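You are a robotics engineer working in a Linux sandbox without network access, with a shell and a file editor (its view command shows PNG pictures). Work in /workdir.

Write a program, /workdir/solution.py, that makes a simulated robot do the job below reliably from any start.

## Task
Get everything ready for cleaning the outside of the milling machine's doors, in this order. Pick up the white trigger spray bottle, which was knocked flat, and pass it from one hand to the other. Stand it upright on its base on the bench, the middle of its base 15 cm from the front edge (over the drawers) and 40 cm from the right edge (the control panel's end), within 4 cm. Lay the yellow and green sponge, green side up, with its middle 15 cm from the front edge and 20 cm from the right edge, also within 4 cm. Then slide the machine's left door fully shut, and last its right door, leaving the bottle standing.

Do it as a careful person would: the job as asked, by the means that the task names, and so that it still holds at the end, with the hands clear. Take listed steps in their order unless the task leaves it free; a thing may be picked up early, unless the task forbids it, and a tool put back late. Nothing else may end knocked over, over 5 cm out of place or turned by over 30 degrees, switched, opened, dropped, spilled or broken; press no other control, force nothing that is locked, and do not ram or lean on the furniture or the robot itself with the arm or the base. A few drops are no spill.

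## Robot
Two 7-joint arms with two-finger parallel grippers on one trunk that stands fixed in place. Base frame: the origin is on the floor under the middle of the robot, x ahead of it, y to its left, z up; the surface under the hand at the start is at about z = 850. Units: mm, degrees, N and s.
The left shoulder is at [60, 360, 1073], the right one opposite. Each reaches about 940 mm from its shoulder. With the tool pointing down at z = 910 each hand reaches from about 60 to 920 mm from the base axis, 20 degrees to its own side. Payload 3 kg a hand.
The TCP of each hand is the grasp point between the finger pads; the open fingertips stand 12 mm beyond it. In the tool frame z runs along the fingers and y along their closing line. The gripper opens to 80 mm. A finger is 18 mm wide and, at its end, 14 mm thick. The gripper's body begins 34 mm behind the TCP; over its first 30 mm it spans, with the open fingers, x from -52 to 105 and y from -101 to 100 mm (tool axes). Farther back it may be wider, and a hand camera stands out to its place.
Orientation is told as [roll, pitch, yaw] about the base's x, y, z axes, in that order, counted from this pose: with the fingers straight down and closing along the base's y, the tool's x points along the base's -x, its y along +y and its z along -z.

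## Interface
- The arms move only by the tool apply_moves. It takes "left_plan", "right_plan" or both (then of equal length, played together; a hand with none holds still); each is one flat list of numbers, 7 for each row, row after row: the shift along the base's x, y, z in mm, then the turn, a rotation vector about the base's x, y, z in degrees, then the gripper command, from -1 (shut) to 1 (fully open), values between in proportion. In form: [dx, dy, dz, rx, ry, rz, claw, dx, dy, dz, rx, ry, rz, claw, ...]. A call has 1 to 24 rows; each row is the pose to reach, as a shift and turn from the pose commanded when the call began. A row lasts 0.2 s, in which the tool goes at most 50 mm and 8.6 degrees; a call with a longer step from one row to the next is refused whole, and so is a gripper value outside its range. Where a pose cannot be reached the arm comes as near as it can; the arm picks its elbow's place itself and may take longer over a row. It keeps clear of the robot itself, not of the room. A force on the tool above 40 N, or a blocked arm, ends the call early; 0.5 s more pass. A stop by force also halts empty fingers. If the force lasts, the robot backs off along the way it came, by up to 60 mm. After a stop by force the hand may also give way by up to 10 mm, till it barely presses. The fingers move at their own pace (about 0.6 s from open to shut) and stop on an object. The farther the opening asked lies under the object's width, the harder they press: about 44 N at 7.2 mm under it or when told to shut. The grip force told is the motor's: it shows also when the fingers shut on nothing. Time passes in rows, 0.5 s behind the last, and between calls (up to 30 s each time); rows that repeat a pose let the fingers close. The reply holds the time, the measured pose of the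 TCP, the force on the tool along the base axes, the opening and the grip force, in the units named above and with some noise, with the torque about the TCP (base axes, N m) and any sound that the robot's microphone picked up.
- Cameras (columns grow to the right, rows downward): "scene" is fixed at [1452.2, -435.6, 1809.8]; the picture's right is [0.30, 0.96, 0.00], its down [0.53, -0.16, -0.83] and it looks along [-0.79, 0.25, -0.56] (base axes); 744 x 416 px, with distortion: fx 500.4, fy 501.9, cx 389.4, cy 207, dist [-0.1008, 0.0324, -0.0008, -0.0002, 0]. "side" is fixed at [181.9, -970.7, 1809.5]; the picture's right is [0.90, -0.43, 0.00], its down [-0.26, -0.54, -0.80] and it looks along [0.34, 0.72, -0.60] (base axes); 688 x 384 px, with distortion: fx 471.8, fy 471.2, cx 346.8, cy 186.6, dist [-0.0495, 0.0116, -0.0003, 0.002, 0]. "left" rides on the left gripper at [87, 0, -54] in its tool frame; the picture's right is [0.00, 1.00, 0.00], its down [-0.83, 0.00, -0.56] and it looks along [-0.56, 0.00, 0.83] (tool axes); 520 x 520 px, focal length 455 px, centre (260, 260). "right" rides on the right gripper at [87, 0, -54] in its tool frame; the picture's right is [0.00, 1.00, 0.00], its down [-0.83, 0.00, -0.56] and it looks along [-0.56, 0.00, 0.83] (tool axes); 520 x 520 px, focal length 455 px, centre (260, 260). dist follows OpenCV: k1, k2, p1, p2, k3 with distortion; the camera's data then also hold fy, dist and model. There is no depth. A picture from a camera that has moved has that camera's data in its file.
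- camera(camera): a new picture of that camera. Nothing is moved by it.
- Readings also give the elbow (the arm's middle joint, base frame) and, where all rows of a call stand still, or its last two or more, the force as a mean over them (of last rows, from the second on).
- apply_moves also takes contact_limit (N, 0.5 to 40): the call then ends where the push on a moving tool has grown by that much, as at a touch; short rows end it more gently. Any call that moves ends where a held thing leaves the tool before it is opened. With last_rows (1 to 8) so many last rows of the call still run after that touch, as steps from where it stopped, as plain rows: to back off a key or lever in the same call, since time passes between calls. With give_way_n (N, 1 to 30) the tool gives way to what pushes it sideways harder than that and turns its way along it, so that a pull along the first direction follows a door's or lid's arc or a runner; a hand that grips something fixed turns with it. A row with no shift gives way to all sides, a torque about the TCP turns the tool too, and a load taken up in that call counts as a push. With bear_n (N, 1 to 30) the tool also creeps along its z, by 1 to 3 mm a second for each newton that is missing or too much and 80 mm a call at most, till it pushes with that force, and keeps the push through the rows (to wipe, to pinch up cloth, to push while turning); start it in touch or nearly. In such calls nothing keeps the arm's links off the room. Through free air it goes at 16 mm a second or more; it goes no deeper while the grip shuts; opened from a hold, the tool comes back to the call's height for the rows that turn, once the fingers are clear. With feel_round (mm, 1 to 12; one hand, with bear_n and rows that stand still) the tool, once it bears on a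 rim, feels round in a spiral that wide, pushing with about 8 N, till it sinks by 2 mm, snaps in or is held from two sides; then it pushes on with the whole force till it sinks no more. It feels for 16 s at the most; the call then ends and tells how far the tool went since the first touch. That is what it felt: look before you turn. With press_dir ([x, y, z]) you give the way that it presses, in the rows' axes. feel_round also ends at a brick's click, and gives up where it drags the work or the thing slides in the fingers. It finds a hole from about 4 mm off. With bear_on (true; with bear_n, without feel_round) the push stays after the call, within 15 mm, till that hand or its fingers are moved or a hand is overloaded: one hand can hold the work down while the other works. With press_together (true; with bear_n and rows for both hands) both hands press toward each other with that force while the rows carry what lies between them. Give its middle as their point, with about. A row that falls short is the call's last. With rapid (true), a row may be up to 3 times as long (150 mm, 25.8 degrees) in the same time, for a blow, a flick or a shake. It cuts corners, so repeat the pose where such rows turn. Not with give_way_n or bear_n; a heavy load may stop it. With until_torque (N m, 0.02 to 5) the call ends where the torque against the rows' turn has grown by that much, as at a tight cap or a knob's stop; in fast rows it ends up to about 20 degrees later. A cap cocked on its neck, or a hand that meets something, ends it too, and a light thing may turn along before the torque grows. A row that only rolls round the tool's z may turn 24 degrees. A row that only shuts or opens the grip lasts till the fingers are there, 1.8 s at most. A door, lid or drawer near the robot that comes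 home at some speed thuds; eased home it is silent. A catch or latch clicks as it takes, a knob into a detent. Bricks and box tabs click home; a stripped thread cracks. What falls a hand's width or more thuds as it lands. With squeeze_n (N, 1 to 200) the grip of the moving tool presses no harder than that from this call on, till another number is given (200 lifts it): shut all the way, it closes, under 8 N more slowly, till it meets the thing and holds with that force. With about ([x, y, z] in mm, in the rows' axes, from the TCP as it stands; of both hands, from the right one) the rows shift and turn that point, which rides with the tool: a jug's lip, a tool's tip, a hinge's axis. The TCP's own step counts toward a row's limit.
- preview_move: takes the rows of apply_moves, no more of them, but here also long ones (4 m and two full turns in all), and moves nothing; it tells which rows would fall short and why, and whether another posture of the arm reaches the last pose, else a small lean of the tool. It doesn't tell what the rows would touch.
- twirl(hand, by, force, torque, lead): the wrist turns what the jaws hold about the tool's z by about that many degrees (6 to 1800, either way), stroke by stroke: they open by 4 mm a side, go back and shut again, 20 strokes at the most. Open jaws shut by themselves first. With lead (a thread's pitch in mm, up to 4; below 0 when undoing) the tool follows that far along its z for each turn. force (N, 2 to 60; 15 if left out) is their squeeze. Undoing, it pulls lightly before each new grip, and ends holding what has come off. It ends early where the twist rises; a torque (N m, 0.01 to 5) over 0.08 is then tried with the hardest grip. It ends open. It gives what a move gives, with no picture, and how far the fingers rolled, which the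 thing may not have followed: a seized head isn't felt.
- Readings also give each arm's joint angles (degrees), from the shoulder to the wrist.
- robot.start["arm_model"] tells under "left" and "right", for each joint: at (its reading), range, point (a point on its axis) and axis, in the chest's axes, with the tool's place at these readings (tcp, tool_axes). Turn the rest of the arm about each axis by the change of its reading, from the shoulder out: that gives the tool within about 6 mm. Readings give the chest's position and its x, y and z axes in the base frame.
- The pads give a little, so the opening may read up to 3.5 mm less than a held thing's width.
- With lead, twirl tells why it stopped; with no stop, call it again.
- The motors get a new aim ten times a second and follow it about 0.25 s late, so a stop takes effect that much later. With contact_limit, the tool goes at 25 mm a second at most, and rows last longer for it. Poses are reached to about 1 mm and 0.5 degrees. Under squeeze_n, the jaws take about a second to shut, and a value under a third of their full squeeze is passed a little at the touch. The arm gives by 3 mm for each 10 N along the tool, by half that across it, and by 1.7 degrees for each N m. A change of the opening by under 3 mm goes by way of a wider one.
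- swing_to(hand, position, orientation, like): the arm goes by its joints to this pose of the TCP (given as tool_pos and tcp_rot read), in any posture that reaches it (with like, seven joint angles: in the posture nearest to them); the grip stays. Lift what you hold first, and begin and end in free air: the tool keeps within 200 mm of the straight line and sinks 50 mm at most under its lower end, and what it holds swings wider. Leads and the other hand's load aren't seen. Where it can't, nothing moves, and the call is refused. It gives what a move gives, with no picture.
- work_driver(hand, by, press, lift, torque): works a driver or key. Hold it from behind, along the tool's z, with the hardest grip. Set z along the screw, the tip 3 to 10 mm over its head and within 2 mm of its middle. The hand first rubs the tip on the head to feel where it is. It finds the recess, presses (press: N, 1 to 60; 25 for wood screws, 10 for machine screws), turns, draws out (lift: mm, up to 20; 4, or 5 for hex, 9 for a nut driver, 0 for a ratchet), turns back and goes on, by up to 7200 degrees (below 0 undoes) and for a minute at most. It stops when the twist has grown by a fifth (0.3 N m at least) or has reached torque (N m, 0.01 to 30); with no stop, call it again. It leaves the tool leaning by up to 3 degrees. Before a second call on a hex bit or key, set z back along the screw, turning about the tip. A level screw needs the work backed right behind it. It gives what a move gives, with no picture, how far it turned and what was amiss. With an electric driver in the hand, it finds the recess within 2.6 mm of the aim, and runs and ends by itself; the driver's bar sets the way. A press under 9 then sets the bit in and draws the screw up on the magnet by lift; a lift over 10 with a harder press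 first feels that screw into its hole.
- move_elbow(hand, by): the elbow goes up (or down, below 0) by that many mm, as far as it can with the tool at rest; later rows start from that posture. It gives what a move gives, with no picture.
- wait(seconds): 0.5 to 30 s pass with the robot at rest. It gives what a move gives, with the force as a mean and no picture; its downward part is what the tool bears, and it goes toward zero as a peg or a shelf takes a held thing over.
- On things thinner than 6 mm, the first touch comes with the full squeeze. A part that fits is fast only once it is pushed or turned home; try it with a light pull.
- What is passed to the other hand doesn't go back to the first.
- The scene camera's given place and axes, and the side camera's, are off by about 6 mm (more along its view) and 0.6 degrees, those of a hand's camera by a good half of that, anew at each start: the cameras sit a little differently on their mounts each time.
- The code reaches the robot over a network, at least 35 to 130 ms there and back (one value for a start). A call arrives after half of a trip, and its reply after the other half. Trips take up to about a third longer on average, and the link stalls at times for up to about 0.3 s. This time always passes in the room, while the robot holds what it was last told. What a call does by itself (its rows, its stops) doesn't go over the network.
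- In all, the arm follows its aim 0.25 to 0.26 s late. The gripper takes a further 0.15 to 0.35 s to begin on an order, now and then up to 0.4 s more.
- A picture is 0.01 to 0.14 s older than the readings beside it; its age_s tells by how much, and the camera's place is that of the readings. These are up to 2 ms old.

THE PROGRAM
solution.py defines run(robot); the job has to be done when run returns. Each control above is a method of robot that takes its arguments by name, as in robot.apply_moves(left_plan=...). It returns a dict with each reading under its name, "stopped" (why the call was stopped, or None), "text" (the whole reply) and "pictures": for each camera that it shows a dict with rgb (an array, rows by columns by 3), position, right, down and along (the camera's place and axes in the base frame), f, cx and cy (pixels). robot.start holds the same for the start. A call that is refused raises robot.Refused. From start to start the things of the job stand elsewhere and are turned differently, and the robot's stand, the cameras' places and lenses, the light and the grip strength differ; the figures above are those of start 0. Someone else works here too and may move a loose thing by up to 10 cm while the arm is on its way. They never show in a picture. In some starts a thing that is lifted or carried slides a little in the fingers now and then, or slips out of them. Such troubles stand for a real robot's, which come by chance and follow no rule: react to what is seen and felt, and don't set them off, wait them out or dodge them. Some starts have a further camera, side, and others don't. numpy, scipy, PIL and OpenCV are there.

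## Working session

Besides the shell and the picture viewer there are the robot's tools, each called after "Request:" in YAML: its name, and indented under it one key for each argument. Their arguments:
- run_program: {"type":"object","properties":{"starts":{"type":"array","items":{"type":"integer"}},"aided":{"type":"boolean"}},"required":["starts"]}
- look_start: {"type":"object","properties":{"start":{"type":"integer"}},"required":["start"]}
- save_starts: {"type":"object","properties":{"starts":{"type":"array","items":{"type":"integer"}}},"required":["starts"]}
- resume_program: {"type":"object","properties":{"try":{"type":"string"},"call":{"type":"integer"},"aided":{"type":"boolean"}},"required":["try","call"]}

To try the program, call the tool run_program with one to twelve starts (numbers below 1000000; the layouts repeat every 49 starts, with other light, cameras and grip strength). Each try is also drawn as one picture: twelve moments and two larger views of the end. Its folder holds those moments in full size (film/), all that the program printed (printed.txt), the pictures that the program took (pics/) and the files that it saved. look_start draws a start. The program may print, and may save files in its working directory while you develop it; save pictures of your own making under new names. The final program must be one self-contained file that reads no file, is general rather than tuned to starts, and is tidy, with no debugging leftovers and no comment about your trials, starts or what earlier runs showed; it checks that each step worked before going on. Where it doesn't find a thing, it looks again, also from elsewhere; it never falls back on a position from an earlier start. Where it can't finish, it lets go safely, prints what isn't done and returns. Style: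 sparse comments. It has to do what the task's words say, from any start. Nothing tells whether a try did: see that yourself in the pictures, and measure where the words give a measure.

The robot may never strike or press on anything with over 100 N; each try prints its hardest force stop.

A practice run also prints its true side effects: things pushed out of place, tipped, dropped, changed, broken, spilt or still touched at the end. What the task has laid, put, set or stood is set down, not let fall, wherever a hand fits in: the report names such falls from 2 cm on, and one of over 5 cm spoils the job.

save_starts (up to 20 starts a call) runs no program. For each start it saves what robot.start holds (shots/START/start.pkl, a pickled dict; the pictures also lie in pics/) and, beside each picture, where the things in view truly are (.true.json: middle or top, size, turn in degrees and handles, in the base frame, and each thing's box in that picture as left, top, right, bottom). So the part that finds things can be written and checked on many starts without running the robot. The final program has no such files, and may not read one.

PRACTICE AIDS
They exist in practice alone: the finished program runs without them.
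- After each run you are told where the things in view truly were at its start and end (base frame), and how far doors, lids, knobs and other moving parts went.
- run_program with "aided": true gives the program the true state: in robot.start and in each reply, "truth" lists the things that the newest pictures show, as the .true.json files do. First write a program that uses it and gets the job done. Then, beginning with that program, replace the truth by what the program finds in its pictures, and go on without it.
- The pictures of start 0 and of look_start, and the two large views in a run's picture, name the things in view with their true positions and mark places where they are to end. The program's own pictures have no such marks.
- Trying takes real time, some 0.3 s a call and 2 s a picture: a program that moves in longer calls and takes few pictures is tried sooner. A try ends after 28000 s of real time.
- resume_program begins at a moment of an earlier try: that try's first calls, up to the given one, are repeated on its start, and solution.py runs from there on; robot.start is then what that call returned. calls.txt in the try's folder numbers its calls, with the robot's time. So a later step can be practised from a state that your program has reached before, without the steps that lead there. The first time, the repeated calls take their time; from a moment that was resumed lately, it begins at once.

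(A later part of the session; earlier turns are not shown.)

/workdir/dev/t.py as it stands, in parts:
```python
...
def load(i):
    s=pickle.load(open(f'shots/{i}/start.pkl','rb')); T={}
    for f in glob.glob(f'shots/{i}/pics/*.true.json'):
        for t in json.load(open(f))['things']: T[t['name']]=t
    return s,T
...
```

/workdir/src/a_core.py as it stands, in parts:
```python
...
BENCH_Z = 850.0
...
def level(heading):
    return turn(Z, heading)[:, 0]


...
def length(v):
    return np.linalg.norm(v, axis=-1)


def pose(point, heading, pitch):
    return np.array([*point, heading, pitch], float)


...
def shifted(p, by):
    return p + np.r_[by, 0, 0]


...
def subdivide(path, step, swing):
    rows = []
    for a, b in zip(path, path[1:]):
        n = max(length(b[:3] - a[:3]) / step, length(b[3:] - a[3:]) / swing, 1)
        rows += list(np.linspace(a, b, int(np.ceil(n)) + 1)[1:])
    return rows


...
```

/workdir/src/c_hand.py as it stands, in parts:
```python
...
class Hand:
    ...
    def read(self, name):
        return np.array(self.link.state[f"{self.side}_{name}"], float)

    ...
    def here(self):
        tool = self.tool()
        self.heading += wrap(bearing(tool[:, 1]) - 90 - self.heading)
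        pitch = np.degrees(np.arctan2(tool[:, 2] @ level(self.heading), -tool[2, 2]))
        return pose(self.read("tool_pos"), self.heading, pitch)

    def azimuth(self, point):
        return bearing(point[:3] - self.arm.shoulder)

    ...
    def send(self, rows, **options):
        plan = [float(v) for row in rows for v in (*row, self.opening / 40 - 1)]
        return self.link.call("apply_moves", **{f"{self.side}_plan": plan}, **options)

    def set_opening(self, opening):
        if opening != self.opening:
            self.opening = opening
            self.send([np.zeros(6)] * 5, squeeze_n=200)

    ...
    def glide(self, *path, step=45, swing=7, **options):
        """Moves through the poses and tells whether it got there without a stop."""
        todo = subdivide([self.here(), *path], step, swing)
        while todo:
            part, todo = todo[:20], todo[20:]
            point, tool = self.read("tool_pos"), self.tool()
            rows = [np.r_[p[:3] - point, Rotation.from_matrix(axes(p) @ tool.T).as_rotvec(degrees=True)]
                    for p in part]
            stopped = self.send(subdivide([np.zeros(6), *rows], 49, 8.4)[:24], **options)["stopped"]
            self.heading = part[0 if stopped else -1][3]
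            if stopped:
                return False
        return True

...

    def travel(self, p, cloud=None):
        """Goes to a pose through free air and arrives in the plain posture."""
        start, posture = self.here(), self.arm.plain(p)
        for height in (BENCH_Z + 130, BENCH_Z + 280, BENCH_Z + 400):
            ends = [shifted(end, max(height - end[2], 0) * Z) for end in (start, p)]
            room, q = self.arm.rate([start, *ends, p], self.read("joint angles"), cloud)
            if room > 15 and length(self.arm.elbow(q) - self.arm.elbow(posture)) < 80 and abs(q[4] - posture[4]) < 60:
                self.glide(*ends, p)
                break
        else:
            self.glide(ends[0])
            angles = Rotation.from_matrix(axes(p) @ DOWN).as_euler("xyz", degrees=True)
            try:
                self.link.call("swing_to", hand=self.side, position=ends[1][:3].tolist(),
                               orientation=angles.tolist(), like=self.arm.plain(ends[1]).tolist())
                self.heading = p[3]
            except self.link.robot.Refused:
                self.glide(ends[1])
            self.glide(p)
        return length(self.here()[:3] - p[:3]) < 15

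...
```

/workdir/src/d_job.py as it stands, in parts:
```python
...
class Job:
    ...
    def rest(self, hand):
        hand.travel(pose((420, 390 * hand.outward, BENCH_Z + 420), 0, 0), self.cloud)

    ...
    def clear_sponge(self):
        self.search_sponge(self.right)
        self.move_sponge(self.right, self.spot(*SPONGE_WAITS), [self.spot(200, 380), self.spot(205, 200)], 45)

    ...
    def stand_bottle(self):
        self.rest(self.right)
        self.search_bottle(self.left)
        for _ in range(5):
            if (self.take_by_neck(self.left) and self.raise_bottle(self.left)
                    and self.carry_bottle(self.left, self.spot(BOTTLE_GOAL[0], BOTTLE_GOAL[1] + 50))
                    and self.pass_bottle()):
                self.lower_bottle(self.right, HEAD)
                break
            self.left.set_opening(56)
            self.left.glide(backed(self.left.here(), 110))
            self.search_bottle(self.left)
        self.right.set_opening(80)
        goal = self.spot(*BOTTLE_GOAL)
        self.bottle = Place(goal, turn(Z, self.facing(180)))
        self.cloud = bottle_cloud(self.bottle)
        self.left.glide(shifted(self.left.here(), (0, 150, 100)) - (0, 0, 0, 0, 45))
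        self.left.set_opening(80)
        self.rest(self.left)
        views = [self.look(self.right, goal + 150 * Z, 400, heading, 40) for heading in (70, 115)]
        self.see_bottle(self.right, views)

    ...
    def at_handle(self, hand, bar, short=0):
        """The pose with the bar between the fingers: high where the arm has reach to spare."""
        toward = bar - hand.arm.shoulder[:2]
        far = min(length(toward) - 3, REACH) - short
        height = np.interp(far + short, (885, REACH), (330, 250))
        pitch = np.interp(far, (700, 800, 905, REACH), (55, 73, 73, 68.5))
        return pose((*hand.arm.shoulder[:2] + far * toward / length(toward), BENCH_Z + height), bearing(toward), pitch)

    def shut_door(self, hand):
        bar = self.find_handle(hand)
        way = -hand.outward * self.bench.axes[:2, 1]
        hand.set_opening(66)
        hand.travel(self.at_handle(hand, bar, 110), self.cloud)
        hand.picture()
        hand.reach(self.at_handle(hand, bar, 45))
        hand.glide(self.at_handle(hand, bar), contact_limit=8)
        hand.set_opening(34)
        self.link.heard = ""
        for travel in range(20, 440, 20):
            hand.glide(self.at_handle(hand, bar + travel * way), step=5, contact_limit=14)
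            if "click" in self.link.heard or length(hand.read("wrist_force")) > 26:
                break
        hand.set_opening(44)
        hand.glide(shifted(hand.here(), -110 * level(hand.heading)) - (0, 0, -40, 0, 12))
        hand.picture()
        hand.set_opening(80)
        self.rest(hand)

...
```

Request:
run_program:
  starts: [2,9,20,21,25,29,38,48]
  aided: true

```text
start 2: the program ran to its end; ended at 296 s after 211 calls; force stops 0; side effects: none; picture: runs/012_start2/film.png
truly, at the start (base frame, mm): spray bottle middle [413.0, 261.0, 877.0], turned -51.0 degrees; loading bench top [535.0, 25.0, 850.0], turned -90.0 degrees; sponge middle [484.0, -84.0, 866.0]; left sliding door middle [969.0, 441.0, 1372.0], slid to 353.0 (shut 0.0, open 353.0); right sliding door middle [969.0, -676.0, 1372.0], slid to 353.0 (shut 0.0, open 353.0)
truly, at the end (base frame, mm): spray bottle middle [375.0, -199.0, 985.0], turned 0.0 degrees; loading bench top [535.0, 25.0, 850.0], turned -90.0 degrees; sponge middle [380.0, -400.0, 866.0]; left sliding door middle [969.0, 347.0, 1372.0], slid to 258.4 (shut 0.0, open 353.0); right sliding door middle [969.0, -580.0, 1372.0], slid to 256.6 (shut 0.0, open 353.0); spray bottle trigger middle [338.0, -198.0, 1075.0], turned to -0.0 degrees (shut 0.0, open 20.0); inspection stamp middle [525.0, -350.0, 885.0], turned -85.0 degrees; left chuck jaw middle [618.0, 298.0, 911.0], slid to 7.9 (shut 0.0, open 10.0); ink pad middle [525.0, -460.0, 856.0], turned -93.0 degrees; chuck lever middle [539.0, 201.0, 896.0], turned to 90.2 degrees (shut 0.0, open 100.0); round aluminium slug middle [640.0, 260.0, 917.0], turned -87.0 degrees; right chuck jaw middle [618.0, 222.0, 911.0], slid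 to 7.9 (shut 0.0, open 10.0)
truly, parts that move: left sliding door slides from 0 (shut) to 353 (open) mm: 353 at the start, 258.4 to 353 on the way, 258.4 at the end; right sliding door slides from 0 (shut) to 353 (open) mm: 353 at the start, 256.6 to 353 on the way, 256.6 at the end; spray bottle trigger turns from 0 (shut) to 20 (open) degrees: -0 at the start, -0 to -0 on the way, -0 at the end; chuck lever turns from 0 (shut) to 100 (open) degrees: 90.2 at the start, 90.2 to 90.2 on the way, 90.2 at the end; right chuck jaw slides from 0 (shut) to 10 (open) mm: 7.9 at the start, 7.9 to 7.9 on the way, 7.9 at the end; left chuck jaw slides from 0 (shut) to 10 (open) mm: 7.9 at the start, 7.9 to 7.9 on the way, 7.9 at the end; rear chuck jaw slides from 0 (shut) to 10 (open) mm: 7.9 at the start, 7.9 to 7.9 on the way, 7.9 at the end; gauge plunger knob slides from 0 (shut) to 15 (open) mm: -0 at the start, -0 to -0 on the way, -0 at the end

start 9: the program crashed; ended at 119 s after 96 calls; force stops 0; side effects: none; picture: runs/012_start9/film.png
truly, at the start (base frame, mm): spray bottle middle [488.0, 326.0, 877.0], turned -55.0 degrees; loading bench top [585.0, 75.0, 850.0], turned -90.0 degrees; sponge middle [525.0, 234.0, 866.0]; left sliding door middle [1019.0, 491.0, 1372.0], slid to 353.0 (shut 0.0, open 353.0); right sliding door middle [1019.0, -627.0, 1372.0], slid to 353.0 (shut 0.0, open 353.0)
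truly, at the end (base frame, mm): spray bottle middle [488.0, 326.0, 877.0], turned -55.0 degrees; loading bench top [585.0, 75.0, 850.0], turned -90.0 degrees; sponge middle [525.0, 234.0, 866.0]; left sliding door middle [1019.0, 491.0, 1372.0], slid to 353.0 (shut 0.0, open 353.0); right sliding door middle [1019.0, -627.0, 1372.0], slid to 353.0 (shut 0.0, open 353.0); oilstone middle [605.0, 100.0, 862.0], turned -15.0 degrees; chuck lever middle [589.0, 251.0, 896.0], turned to 90.2 degrees (shut 0.0, open 100.0); right chuck jaw middle [668.0, 271.0, 911.0], slid to 7.9 (shut 0.0, open 10.0); round aluminium slug middle [690.0, 310.0, 917.0], turned -87.0 degrees; left chuck jaw middle [668.0, 348.0, 911.0], slid to 7.9 (shut 0.0, open 10.0); spray bottle trigger middle [393.0, 305.0, 875.0], turned to -0.0 degrees (shut 0.0, open 20.0); round aluminium slug middle [758.0, 4.0, 870.0], turned -90.0 degrees; rear chuck jaw middle [734.0, 310.0, 911.0], slid to 7.9 (shut 0.0, open 10.0)
truly, parts that move: left sliding door slides from 0 (shut) to 353 (open) mm: 353 at the start, 353 to 353 on the way, 353 at the end; right sliding door slides from 0 (shut) to 353 (open) mm: 353 at the start, 353 to 353 on the way, 353 at the end; spray bottle trigger turns from 0 (shut) to 20 (open) degrees: -0 at the start, -0 to -0 on the way, -0 at the end; chuck lever turns from 0 (shut) to 100 (open) degrees: 90.2 at the start, 90.2 to 90.2 on the way, 90.2 at the end; right chuck jaw slides from 0 (shut) to 10 (open) mm: 7.9 at the start, 7.9 to 7.9 on the way, 7.9 at the end; left chuck jaw slides from 0 (shut) to 10 (open) mm: 7.9 at the start, 7.9 to 7.9 on the way, 7.9 at the end; rear chuck jaw slides from 0 (shut) to 10 (open) mm: 7.9 at the start, 7.9 to 7.9 on the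 way, 7.9 at the end
Traceback (most recent call last):
  File "solution.py", line 486, in run
    Job(robot).work()
    ~~~~~~~~~~~~~~~^^
  File "solution.py", line 477, in work
    self.clear_sponge()
    ~~~~~~~~~~~~~~~~~^^
  File "solution.py", line 351, in clear_sponge
    self.move_sponge(self.right, self.spot(*SPONGE_WAITS), [self.spot(200, 380), self.spot(205, 200)], 45)
    ~~~~~~~~~~~~~~~~^^^^^^^^^^^^^^^^^^^^^^^^^^^^^^^^^^^^^^^^^^^^^^^^^^^^^^^^^^^^^^^^^^^^^^^^^^^^^^^^^^^^^^
  File "solution.py", line 347, in move_sponge
    raise Failed("the sponge could not be put in its place")
<run_path>.Failed: the sponge could not be put in its place

start 20: the program crashed; ended at 115 s after 84 calls; force stops 0; side effects: none; picture: runs/012_start20/film.png
truly, at the start (base frame, mm): spray bottle middle [413.0, 361.0, 877.0], turned -51.0 degrees; loading bench top [535.0, 125.0, 850.0], turned -90.0 degrees; sponge middle [421.0, 159.0, 866.0]; left sliding door middle [969.0, 541.0, 1372.0], slid to 353.0 (shut 0.0, open 353.0); right sliding door middle [969.0, -577.0, 1372.0], slid to 353.0 (shut 0.0, open 353.0)
truly, at the end (base frame, mm): spray bottle middle [413.0, 361.0, 877.0], turned -51.0 degrees; loading bench top [535.0, 125.0, 850.0], turned -90.0 degrees; sponge middle [421.0, 159.0, 866.0]; left sliding door middle [969.0, 541.0, 1372.0], slid to 353.0 (shut 0.0, open 353.0); right sliding door middle [969.0, -577.0, 1372.0], slid to 353.0 (shut 0.0, open 353.0); oilstone middle [555.0, 150.0, 862.0], turned -15.0 degrees; chuck lever middle [539.0, 301.0, 896.0], turned to 90.2 degrees (shut 0.0, open 100.0); right chuck jaw middle [618.0, 321.0, 911.0], slid to 7.9 (shut 0.0, open 10.0); round aluminium slug middle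 [640.0, 360.0, 917.0], turned -87.0 degrees; spray bottle trigger middle [320.0, 333.0, 875.0], turned to -0.0 degrees (shut 0.0, open 20.0); left chuck jaw middle [618.0, 398.0, 911.0], slid to 7.9 (shut 0.0, open 10.0); round aluminium slug middle [708.0, 54.0, 870.0], turned -90.0 degrees; job card middle [555.0, -110.0, 851.0], turned -87.0 degrees; rear chuck jaw middle [684.0, 360.0, 911.0], slid to 7.9 (shut 0.0, open 10.0); round aluminium slug middle [708.0, -20.0, 870.0], turned -40.0 degrees
truly, parts that move: left sliding door slides from 0 (shut) to 353 (open) mm: 353 at the start, 353 to 353 on the way, 353 at the end; right sliding door slides from 0 (shut) to 353 (open) mm: 353 at the start, 353 to 353 on the way, 353 at the end; chuck lever turns from 0 (shut) to 100 (open) degrees: 90.2 at the start, 90.2 to 90.2 on the way, 90.2 at the end; spray bottle trigger turns from 0 (shut) to 20 (open) degrees: -0 at the start, -0 to -0 on the way, -0 at the end; right chuck jaw slides from 0 (shut) to 10 (open) mm: 7.9 at the start, 7.9 to 7.9 on the way, 7.9 at the end; left chuck jaw slides from 0 (shut) to 10 (open) mm: 7.9 at the start, 7.9 to 7.9 on the way, 7.9 at the end; rear chuck jaw slides from 0 (shut) to 10 (open) mm: 7.9 at the start, 7.9 to 7.9 on the way, 7.9 at the end
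Traceback (most recent call last):
  File "solution.py", line 486, in run
    Job(robot).work()
    ~~~~~~~~~~~~~~~^^
  File "solution.py", line 477, in work
    self.clear_sponge()
    ~~~~~~~~~~~~~~~~~^^
  File "solution.py", line 351, in clear_sponge
    self.move_sponge(self.right, self.spot(*SPONGE_WAITS), [self.spot(200, 380), self.spot(205, 200)], 45)
    ~~~~~~~~~~~~~~~~^^^^^^^^^^^^^^^^^^^^^^^^^^^^^^^^^^^^^^^^^^^^^^^^^^^^^^^^^^^^^^^^^^^^^^^^^^^^^^^^^^^^^^
  File "solution.py", line 347, in move_sponge
    raise Failed("the sponge could not be put in its place")
<run_path>.Failed: the sponge could not be put in its place

start 21: the program ran to its end; ended at 306 s after 218 calls; force stops 0; side effects: none; picture: runs/012_start21/film.png
truly, at the start (base frame, mm): spray bottle middle [413.0, 361.0, 877.0], turned -51.0 degrees; loading bench top [535.0, 125.0, 850.0], turned -90.0 degrees; sponge middle [388.0, 122.0, 866.0]; left sliding door middle [969.0, 541.0, 1372.0], slid to 353.0 (shut 0.0, open 353.0); right sliding door middle [969.0, -576.0, 1372.0], slid to 353.0 (shut 0.0, open 353.0)
truly, at the end (base frame, mm): spray bottle middle [375.0, -100.0, 985.0], turned 0.0 degrees; loading bench top [535.0, 125.0, 850.0], turned -90.0 degrees; sponge middle [380.0, -297.0, 866.0]; left sliding door middle [969.0, 430.0, 1372.0], slid to 241.5 (shut 0.0, open 353.0); right sliding door middle [969.0, -446.0, 1372.0], slid to 222.6 (shut 0.0, open 353.0); chuck lever middle [539.0, 301.0, 896.0], turned to 90.2 degrees (shut 0.0, open 100.0); left chuck jaw middle [618.0, 398.0, 911.0], slid to 7.9 (shut 0.0, open 10.0); right chuck jaw middle [618.0, 322.0, 911.0], slid to 7.9 (shut 0.0, open 10.0); round aluminium slug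 middle [640.0, 360.0, 917.0], turned -87.0 degrees; ink pad middle [525.0, -360.0, 856.0], turned -93.0 degrees; inspection stamp middle [525.0, -250.0, 885.0], turned -85.0 degrees; rear chuck jaw middle [684.0, 360.0, 911.0], slid to 7.9 (shut 0.0, open 10.0)
truly, parts that move: left sliding door slides from 0 (shut) to 353 (open) mm: 353 at the start, 241.5 to 353 on the way, 241.5 at the end; right sliding door slides from 0 (shut) to 353 (open) mm: 353 at the start, 222.6 to 353 on the way, 222.6 at the end; chuck lever turns from 0 (shut) to 100 (open) degrees: 90.2 at the start, 90.2 to 90.2 on the way, 90.2 at the end; spray bottle trigger turns from 0 (shut) to 20 (open) degrees: -0 at the start, -0 to -0 on the way, -0 at the end; right chuck jaw slides from 0 (shut) to 10 (open) mm: 7.9 at the start, 7.9 to 7.9 on the way, 7.9 at the end; left chuck jaw slides from 0 (shut) to 10 (open) mm: 7.9 at the start, 7.9 to 7.9 on the way, 7.9 at the end; rear chuck jaw slides from 0 (shut) to 10 (open) mm: 7.9 at the start, 7.9 to 7.9 on the way, 7.9 at the end; air valve lever turns from 0 (shut) to 90 (open) degrees: 90 at the start, 90 to 90 on the way, 90 at the end

start 25: the program crashed; ended at 107 s after 87 calls; force stops 0; side effects: none; picture: runs/012_start25/film.png
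truly, at the start (base frame, mm): spray bottle middle [413.0, 411.0, 877.0], turned -51.0 degrees; loading bench top [535.0, 175.0, 850.0], turned -90.0 degrees; sponge middle [474.0, 294.0, 866.0]; left sliding door middle [969.0, 591.0, 1372.0], slid to 353.0 (shut 0.0, open 353.0); right sliding door middle [969.0, -526.0, 1372.0], slid to 353.0 (shut 0.0, open 353.0)
truly, at the end (base frame, mm): spray bottle middle [413.0, 411.0, 877.0], turned -51.0 degrees; loading bench top [535.0, 175.0, 850.0], turned -90.0 degrees; sponge middle [474.0, 294.0, 866.0]; left sliding door middle [969.0, 591.0, 1372.0], slid to 353.0 (shut 0.0, open 353.0); right sliding door middle [969.0, -526.0, 1372.0], slid to 353.0 (shut 0.0, open 353.0); chuck lever middle [539.0, 351.0, 896.0], turned to 90.2 degrees (shut 0.0, open 100.0); right chuck jaw middle [618.0, 372.0, 911.0], slid to 7.9 (shut 0.0, open 10.0); oilstone middle [555.0, 200.0, 862.0], turned -15.0 degrees; round aluminium slug middle [640.0, 410.0, 917.0], turned -87.0 degrees; left chuck jaw middle [618.0, 448.0, 911.0], slid to 7.9 (shut 0.0, open 10.0); job card middle [555.0, -60.0, 851.0], turned -87.0 degrees; rear chuck jaw middle [684.0, 410.0, 911.0], slid to 7.9 (shut 0.0, open 10.0); round aluminium slug middle [708.0, 104.0, 870.0], turned -90.0 degrees; spray bottle trigger middle [320.0, 383.0, 875.0], turned to -0.0 degrees (shut 0.0, open 20.0)
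truly, parts that move: left sliding door slides from 0 (shut) to 353 (open) mm: 353 at the start, 353 to 353 on the way, 353 at the end; right sliding door slides from 0 (shut) to 353 (open) mm: 353 at the start, 353 to 353 on the way, 353 at the end; chuck lever turns from 0 (shut) to 100 (open) degrees: 90.2 at the start, 90.2 to 90.2 on the way, 90.2 at the end; spray bottle trigger turns from 0 (shut) to 20 (open) degrees: -0 at the start, -0 to -0 on the way, -0 at the end; right chuck jaw slides from 0 (shut) to 10 (open) mm: 7.9 at the start, 7.9 to 7.9 on the way, 7.9 at the end; left chuck jaw slides from 0 (shut) to 10 (open) mm: 7.9 at the start, 7.9 to 7.9 on the way, 7.9 at the end; rear chuck jaw slides from 0 (shut) to 10 (open) mm: 7.9 at the start, 7.9 to 7.9 on the way, 7.9 at the end
Traceback (most recent call last):
  File "solution.py", line 486, in run
    Job(robot).work()
    ~~~~~~~~~~~~~~~^^
  File "solution.py", line 477, in work
    self.clear_sponge()
    ~~~~~~~~~~~~~~~~~^^
  File "solution.py", line 351, in clear_sponge
    self.move_sponge(self.right, self.spot(*SPONGE_WAITS), [self.spot(200, 380), self.spot(205, 200)], 45)
    ~~~~~~~~~~~~~~~~^^^^^^^^^^^^^^^^^^^^^^^^^^^^^^^^^^^^^^^^^^^^^^^^^^^^^^^^^^^^^^^^^^^^^^^^^^^^^^^^^^^^^^
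  File "solution.py", line 347, in move_sponge
    raise Failed("the sponge could not be put in its place")
<run_path>.Failed: the sponge could not be put in its place

start 29: the program ran to its end; ended at 293 s after 214 calls; force stops 0; side effects: none; picture: runs/012_start29/film.png
truly, at the start (base frame, mm): spray bottle middle [413.0, 361.0, 877.0], turned -51.0 degrees; loading bench top [535.0, 125.0, 850.0], turned -90.0 degrees; sponge middle [411.0, 19.0, 866.0]; left sliding door middle [969.0, 541.0, 1372.0], slid to 353.0 (shut 0.0, open 353.0); right sliding door middle [969.0, -576.0, 1372.0], slid to 353.0 (shut 0.0, open 353.0)
truly, at the end (base frame, mm): spray bottle middle [377.0, -101.0, 985.0], turned 0.0 degrees; loading bench top [535.0, 125.0, 850.0], turned -90.0 degrees; sponge middle [382.0, -299.0, 866.0]; left sliding door middle [969.0, 438.0, 1372.0], slid to 249.9 (shut 0.0, open 353.0); right sliding door middle [969.0, -475.0, 1372.0], slid to 251.6 (shut 0.0, open 353.0); spray bottle trigger middle [341.0, -101.0, 1075.0], turned to -0.0 degrees (shut 0.0, open 20.0); chuck lever middle [539.0, 301.0, 896.0], turned to 90.2 degrees (shut 0.0, open 100.0); left chuck jaw middle [618.0, 398.0, 911.0], slid to 7.9 (shut 0.0, open 10.0); right chuck jaw middle [618.0, 322.0, 911.0], slid to 7.9 (shut 0.0, open 10.0); round aluminium slug middle [640.0, 360.0, 917.0], turned -87.0 degrees; ink pad middle [525.0, -360.0, 856.0], turned -93.0 degrees; inspection stamp middle [525.0, -250.0, 885.0], turned -85.0 degrees; rear chuck jaw middle [684.0, 360.0, 911.0], slid to 7.9 (shut 0.0, open 10.0)
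truly, parts that move: left sliding door slides from 0 (shut) to 353 (open) mm: 353 at the start, 249.9 to 353 on the way, 249.9 at the end; right sliding door slides from 0 (shut) to 353 (open) mm: 353 at the start, 251.6 to 353 on the way, 251.6 at the end; chuck lever turns from 0 (shut) to 100 (open) degrees: 90.2 at the start, 90.2 to 90.2 on the way, 90.2 at the end; spray bottle trigger turns from 0 (shut) to 20 (open) degrees: -0 at the start, -0 to -0 on the way, -0 at the end; right chuck jaw slides from 0 (shut) to 10 (open) mm: 7.9 at the start, 7.9 to 7.9 on the way, 7.9 at the end; left chuck jaw slides from 0 (shut) to 10 (open) mm: 7.9 at the start, 7.9 to 7.9 on the way, 7.9 at the end; rear chuck jaw slides from 0 (shut) to 10 (open) mm: 7.9 at the start, 7.9 to 7.9 on the way, 7.9 at the end; clamp drawer slides from 0 (shut) to 380 (open) mm: 0 at the start, 0 to 0 on the way, 0 at the end

start 38: the program ran to its end; ended at 303 s after 211 calls; force stops 0; side effects: none; picture: runs/012_start38/film.png
truly, at the start (base frame, mm): spray bottle middle [413.0, 411.0, 877.0], turned -51.0 degrees; loading bench top [535.0, 175.0, 850.0], turned -90.0 degrees; sponge middle [588.0, 87.0, 866.0]; left sliding door middle [969.0, 591.0, 1372.0], slid to 353.0 (shut 0.0, open 353.0); right sliding door middle [969.0, -527.0, 1372.0], slid to 353.0 (shut 0.0, open 353.0)
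truly, at the end (base frame, mm): spray bottle middle [375.0, -49.0, 985.0], turned 0.0 degrees; loading bench top [535.0, 175.0, 850.0], turned -90.0 degrees; sponge middle [379.0, -249.0, 866.0]; left sliding door middle [969.0, 479.0, 1372.0], slid to 240.9 (shut 0.0, open 353.0); right sliding door middle [969.0, -418.0, 1372.0], slid to 244.0 (shut 0.0, open 353.0); chuck lever middle [539.0, 351.0, 896.0], turned to 90.2 degrees (shut 0.0, open 100.0); spray bottle trigger middle [339.0, -49.0, 1075.0], turned to -0.0 degrees (shut 0.0, open 20.0); right chuck jaw middle [618.0, 371.0, 911.0], slid to 7.9 (shut 0.0, open 10.0); left chuck jaw middle [618.0, 448.0, 911.0], slid to 7.9 (shut 0.0, open 10.0); round aluminium slug middle [640.0, 410.0, 917.0], turned -87.0 degrees; ink pad middle [525.0, -310.0, 856.0], turned -93.0 degrees; rear chuck jaw middle [684.0, 410.0, 911.0], slid to 7.9 (shut 0.0, open 10.0)
truly, parts that move: left sliding door slides from 0 (shut) to 353 (open) mm: 353 at the start, 240.9 to 353 on the way, 240.9 at the end; right sliding door slides from 0 (shut) to 353 (open) mm: 353 at the start, 244 to 353 on the way, 244 at the end; chuck lever turns from 0 (shut) to 100 (open) degrees: 90.2 at the start, 90.2 to 90.2 on the way, 90.2 at the end; spray bottle trigger turns from 0 (shut) to 20 (open) degrees: -0 at the start, -0 to -0 on the way, -0 at the end; right chuck jaw slides from 0 (shut) to 10 (open) mm: 7.9 at the start, 7.9 to 7.9 on the way, 7.9 at the end; left chuck jaw slides from 0 (shut) to 10 (open) mm: 7.9 at the start, 7.9 to 7.9 on the way, 7.9 at the end; rear chuck jaw slides from 0 (shut) to 10 (open) mm: 7.9 at the start, 7.9 to 7.9 on the way, 7.9 at the end; air valve lever turns from 0 (shut) to 90 (open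) degrees: 90 at the start, 90 to 90 on the way, 90 at the end

start 48: the program ran to its end; ended at 319 s after 221 calls; force stops 0; side effects: none; picture: runs/012_start48/film.png
truly, at the start (base frame, mm): spray bottle middle [463.0, 411.0, 877.0], turned -51.0 degrees; loading bench top [585.0, 175.0, 850.0], turned -90.0 degrees; sponge middle [438.0, 75.0, 866.0]; left sliding door middle [1019.0, 591.0, 1372.0], slid to 353.0 (shut 0.0, open 353.0); right sliding door middle [1019.0, -526.0, 1372.0], slid to 353.0 (shut 0.0, open 353.0)
truly, at the end (base frame, mm): spray bottle middle [427.0, -49.0, 985.0], turned 0.0 degrees; loading bench top [585.0, 175.0, 850.0], turned -90.0 degrees; sponge middle [430.0, -249.0, 866.0]; left sliding door middle [1019.0, 467.0, 1372.0], slid to 229.1 (shut 0.0, open 353.0); right sliding door middle [1019.0, -416.0, 1372.0], slid to 242.3 (shut 0.0, open 353.0); spray bottle trigger middle [390.0, -49.0, 1075.0], turned to -0.0 degrees (shut 0.0, open 20.0); chuck lever middle [589.0, 351.0, 896.0], turned to 90.2 degrees (shut 0.0, open 100.0); right chuck jaw middle [668.0, 372.0, 911.0], slid to 7.9 (shut 0.0, open 10.0); left chuck jaw middle [668.0, 448.0, 911.0], slid to 7.9 (shut 0.0, open 10.0); round aluminium slug middle [690.0, 410.0, 917.0], turned -87.0 degrees; ink pad middle [575.0, -310.0, 856.0], turned -93.0 degrees
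truly, parts that move: left sliding door slides from 0 (shut) to 353 (open) mm: 353 at the start, 229.1 to 353 on the way, 229.1 at the end; right sliding door slides from 0 (shut) to 353 (open) mm: 353 at the start, 242.3 to 353 on the way, 242.3 at the end; spray bottle trigger turns from 0 (shut) to 20 (open) degrees: -0 at the start, -0 to -0 on the way, -0 at the end; chuck lever turns from 0 (shut) to 100 (open) degrees: 90.2 at the start, 90.2 to 90.2 on the way, 90.2 at the end; right chuck jaw slides from 0 (shut) to 10 (open) mm: 7.9 at the start, 7.9 to 7.9 on the way, 7.9 at the end; left chuck jaw slides from 0 (shut) to 10 (open) mm: 7.9 at the start, 7.9 to 7.9 on the way, 7.9 at the end; rear chuck jaw slides from 0 (shut) to 10 (open) mm: 7.9 at the start, 7.9 to 7.9 on the way, 7.9 at the end; clamp drawer slides from 0 (shut) to 380 (open) mm: 0 at the start, 0 to 0 on the way, 0 at the end
```

```bash
cd /workdir; cat > dev/lg.sh <<'EOF'
#!/bin/bash
# usage: lg.sh run pattern first last
grep -v " camer \| picture<" runs/$1/log.txt | grep -E "$2" | sed -n "${3:-1},${4:-15}p" | sed 's/apply //; s/glide<//; s/; the commanded.*//; s/stopped in row//; s/the force on the tool changed.*/TOUCH/; s/out of reach, approached as far as the arm can//; s/, /,/g' | cut -c1-${5:-200}
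EOF
chmod +x dev/lg.sh; dev/lg.sh 012_start2 shut_door 5 14 | sed 's/ B \[.*\] [-0-9.]* [0-9]* / /; s/ S \[[^]]*\]//'; echo; dev/lg.sh 012_start20 sponge 1 11 260| sed 's/ B \[.*\] [-0-9.]* [0-9]* / /'; echo;  dev/lg.sh 012_start9 sponge 1 6 260| sed 's/ B \[.*\] [-0-9.]* [0-9]* / /'
```

```text
136 187.6 shut_door<work l [876,264,1179] F [-1,1,1] w 65.7 0 q [6,31,1,93,3,-17,-4] 353.0 353.0 
137 189.8 set_opening<shut_door<work l [876,264,1179] F [0,0,0] w 33.7 0 q [6,31,1,93,3,-17,-4] 353.0 353.0 
138 191.2 shut_door<work l [875,260,1180] F [0,0,-1] w 33.7 0 q [5,31,3,93,2,-17,-3] 348.9 353.0  4 (left hand): TOUCH
139 192.9 shut_door<work l [875,255,1180] F [0,0,0] w 33.7 0 q [3,31,6,93,0,-17,-3] 345.0 353.0  5 (left hand): TOUCH
140 194.5 shut_door<work l [874,250,1181] F [0,1,0] w 33.7 0 q [2,31,6,93,0,-17,-3] 337.4 353.0  5 (left hand): TOUCH
141 196.1 shut_door<work l [875,244,1181] F [1,-1,1] w 33.7 0 q [1,31,8,92,-2,-17,-3] 333.0 353.0  5 (left hand): TOUCH
142 197.6 shut_door<work l [875,238,1181] F [0,0,0] w 33.7 0 q [1,32,9,92,-3,-16,-3] 326.6 353.0  5 (left hand): TOUCH
143 199.2 shut_door<work l [874,232,1181] F [3,-2,1] w 33.7 0 q [0,32,11,92,-3,-16,-3] 318.6 353.0  5 (left hand): TOUCH
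144 200.8 shut_door<work l [875,225,1180] F [0,1,-1] w 33.7 0 q [-1,32,12,92,-4,-16,-3] 316.5 353.0  5 (left hand): TOUCH
145 202.2 shut_door<work l [876,224,1180] F [-1,0,0] w 33.7 0 q [-2,33,14,91,-5,-16,-3] 313.8 353.0  4 (left hand): TOUCH

30 33.9 travel<hover_over_sponge r [441,102,1144] F [0,0,-1] w 79.9 0 q [23,22,34,80,-7,98,17] S [421,159,866] 353.0 353.0  right hand : row 6 (row 6: the arm would meet the other arm; sho
33 35.6 reach<move_sponge r [441,102,1144] F [0,1,1] w 79.9 0 q [23,22,34,80,-7,97,17] S [421,159,866] 353.0 353.0  right hand : row 1 (row 1: the arm would meet the other arm; sho
34 36.4 reach<move_sponge r [441,102,1144] F [0,-1,0] w 79.9 0 q [23,22,34,80,-7,97,17] S [421,159,866] 353.0 353.0  right hand : row 1 (row 1: the arm would meet the other arm; sho
35 37.1 move_sponge<clear_sponge r [441,102,1144] F [0,1,0] w 79.9 0 q [23,22,34,80,-7,97,17] S [421,159,866] 353.0 353.0  right hand : row 1 (row 1: the arm would meet the other arm; sho
36 43.5 grip<move_sponge<clear_sponge r [441,102,1144] F [0,0,0] w 0.1 6 q [23,22,34,80,-7,97,17] S [421,159,866] 353.0 353.0 
37 45.9 set_opening<move_sponge<clear_sponge r [441,102,1144] F [0,0,0] w 80.0 0 q [23,22,34,80,-7,97,17] S [421,159,866] 353.0 353.0 
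38 46.7 move_sponge<clear_sponge r [443,103,1154] F [0,0,0] w 80.0 0 q [23,22,34,78,-7,99,17] S [421,159,866] 353.0 353.0  right hand : row 1 (row 1: the arm would meet the other arm; sho
39 47.7 travel<hover_over_sponge r [443,103,1153] F [-1,0,0] w 80.0 0 q [23,22,34,78,-7,99,17] S [421,159,866] 353.0 353.0  right hand : row 2 (row 2: the arm would meet the other arm; sho
42 49.4 reach<move_sponge r [443,103,1153] F [0,1,0] w 80.0 0 q [23,22,34,78,-7,99,17] S [421,159,866] 353.0 353.0  right hand : row 1 (row 1: the arm would meet the other arm; sho
43 50.1 reach<move_sponge r [443,103,1153] F [0,1,-1] w 80.0 0 q [23,22,34,78,-7,99,17] S [421,159,866] 353.0 353.0  right hand : row 1 (row 1: the arm would meet the other arm; sho
44 50.9 move_sponge<clear_sponge r [443,103,1153] F [-1,-1,0] w 80.0 0 q [23,22,34,78,-7,99,17] S [421,159,866] 353.0 353.0  right hand : row 1 (row 1: the arm would meet the other arm; sho

30 31.7 travel<hover_over_sponge r [500,7,1266] F [0,0,1] w 80.3 0 q [25,42,35,28,-11,139,26] S [525,234,866] 353.0 353.0  right hand : row 3 (row 3: the arm is stretched; short by 23.0 m
33 34.1 reach<move_sponge r [507,77,1161] F [0,0,0] w 80.3 0 q [21,33,37,62,-17,110,7] S [525,234,866] 353.0 353.0  right hand : row 4 (row 4: the arm would meet the other arm; sho
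34 34.9 reach<move_sponge r [507,77,1161] F [0,1,1] w 80.3 0 q [21,33,37,62,-17,110,7] S [525,234,866] 353.0 353.0  right hand : row 1 (row 1: the arm would meet the other arm; sho
35 35.6 move_sponge<clear_sponge r [507,77,1161] F [0,0,0] w 80.3 0 q [21,33,37,62,-17,110,7] S [525,234,866] 353.0 353.0  right hand : row 1 (row 1: the arm would meet the other arm; sho
36 42.0 grip<move_sponge<clear_sponge r [507,77,1161] F [-1,1,0] w 0.0 7 q [21,33,37,62,-17,110,7] S [525,234,866] 353.0 353.0 
37 44.3 set_opening<move_sponge<clear_sponge r [507,77,1161] F [1,1,0] w 79.8 0 q [21,33,37,62,-17,110,7] S [525,234,866] 353.0 353.0 
```

```bash
cd /workdir; cat > dev/ed.py <<'EOF'
def sub(p,a,b,n=1):
    p='/workdir/src/'+p; s=open(p).read(); assert s.count(a)>=1,(p,a); assert n==0 or s.count(a)==n,(p,a,s.count(a)); open(p,'w').write(s.replace(a,b))
def between(p,a,b,new):
    p='/workdir/src/'+p; s=open(p).read(); i=s.index(a); j=s.index(b,i) if b else len(s); open(p,'w').write(s[:i]+new+s[j:])
EOF
cat > dev/data.py <<'EOF'
import glob,pickle,cv2,numpy as np,os,re
def records(run,pat='*'):
    out=[]
    for f in sorted(glob.glob(f'/workdir/runs/{run}/v[0-9][0-9][0-9]_{pat}.pkl')):
        r=pickle.load(open(f,'rb')); r['picture']['rgb']=cv2.imdecode(r['picture']['rgb'],1); r['name']=os.path.basename(f)[:-4]; r['run']=run
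        r['T']={t['name']:t for t in r['truth'] or []}; out.append(r)
    return out
def sheet(ims,cols,size,out,labels=None):
    o=[]
    for i,im in enumerate(ims):
        if im.ndim==2: im=cv2.cvtColor(np.clip(im,0,255).astype(np.uint8),cv2.COLOR_GRAY2RGB)
        im=cv2.resize(np.clip(im,0,255).astype(np.uint8)[...,::-1],size,interpolation=cv2.INTER_AREA)
        if labels: cv2.putText(im,labels[i],(3,12),0,0.4,(0,255,255),1)
        o.append(im)
    while len(o)%cols: o.append(o[0]*0)
    cv2.imwrite(out,np.vstack([np.hstack(o[i:i+cols]) for i in range(0,len(o),cols)]))
EOF
cd dev; python3 - <<'EOF'
from ed import *
sub('d_job.py',"pose((420, 390 * hand.outward, BENCH_Z + 420), 0, 0)","pose((400, 520 * hand.outward, BENCH_Z + 430), 25 * hand.outward, 0)")
sub('d_job.py',"""        self.search_sponge(self.right)
""","""        self.rest(self.left)
        self.search_sponge(self.right)
""")
between('d_job.py','        for travel in range(20, 440','        hand.set_opening(44)','''        travel = stalls = 0
        while travel < 600 and stalls < 2 and "click" not in self.link.heard:
            before = hand.here()
            moved = hand.glide(self.at_handle(hand, bar + (travel + 25) * way), step=5, contact_limit=24)
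            gain = (hand.here() - before)[:2] @ way
            travel += 25 if moved else max(gain, 0)
            stalls = stalls + 1 if gain < 4 else 0
''')
sub('c_hand.py','''            stopped = self.send(subdivide([np.zeros(6), *rows], 49, 8.4)[:24], **options)["stopped"]
''','''            reply = self.send(subdivide([np.zeros(6), *rows], 49, 8.4)[:24], **options)
            stopped = reply["stopped"] or "out of reach" in reply["text"]
''')
sub('c_hand.py','''            ends = [shifted(end, max(height - end[2], 0) * Z) for end in (start, p)]
''','''            ends = [self.lifted(end, height) for end in (start, p)]
''')
sub('c_hand.py','''    def travel(self''','''    def lifted(self, p, height):
        rise = max(height - p[2], 0)
        spare = 700 - length((p[:3] - self.arm.shoulder)[:2])
        return shifted(p, rise * Z + np.clip(spare, -rise / 3, 0) * level(self.azimuth(p)))

    def travel(self''')
from data import *
R=records('012_start48'); sheet([r['picture']['rgb'] for r in R],7,(270,270),'m1.png',[r['name'] for r in R])
EOF
```

```text
(no output)
```

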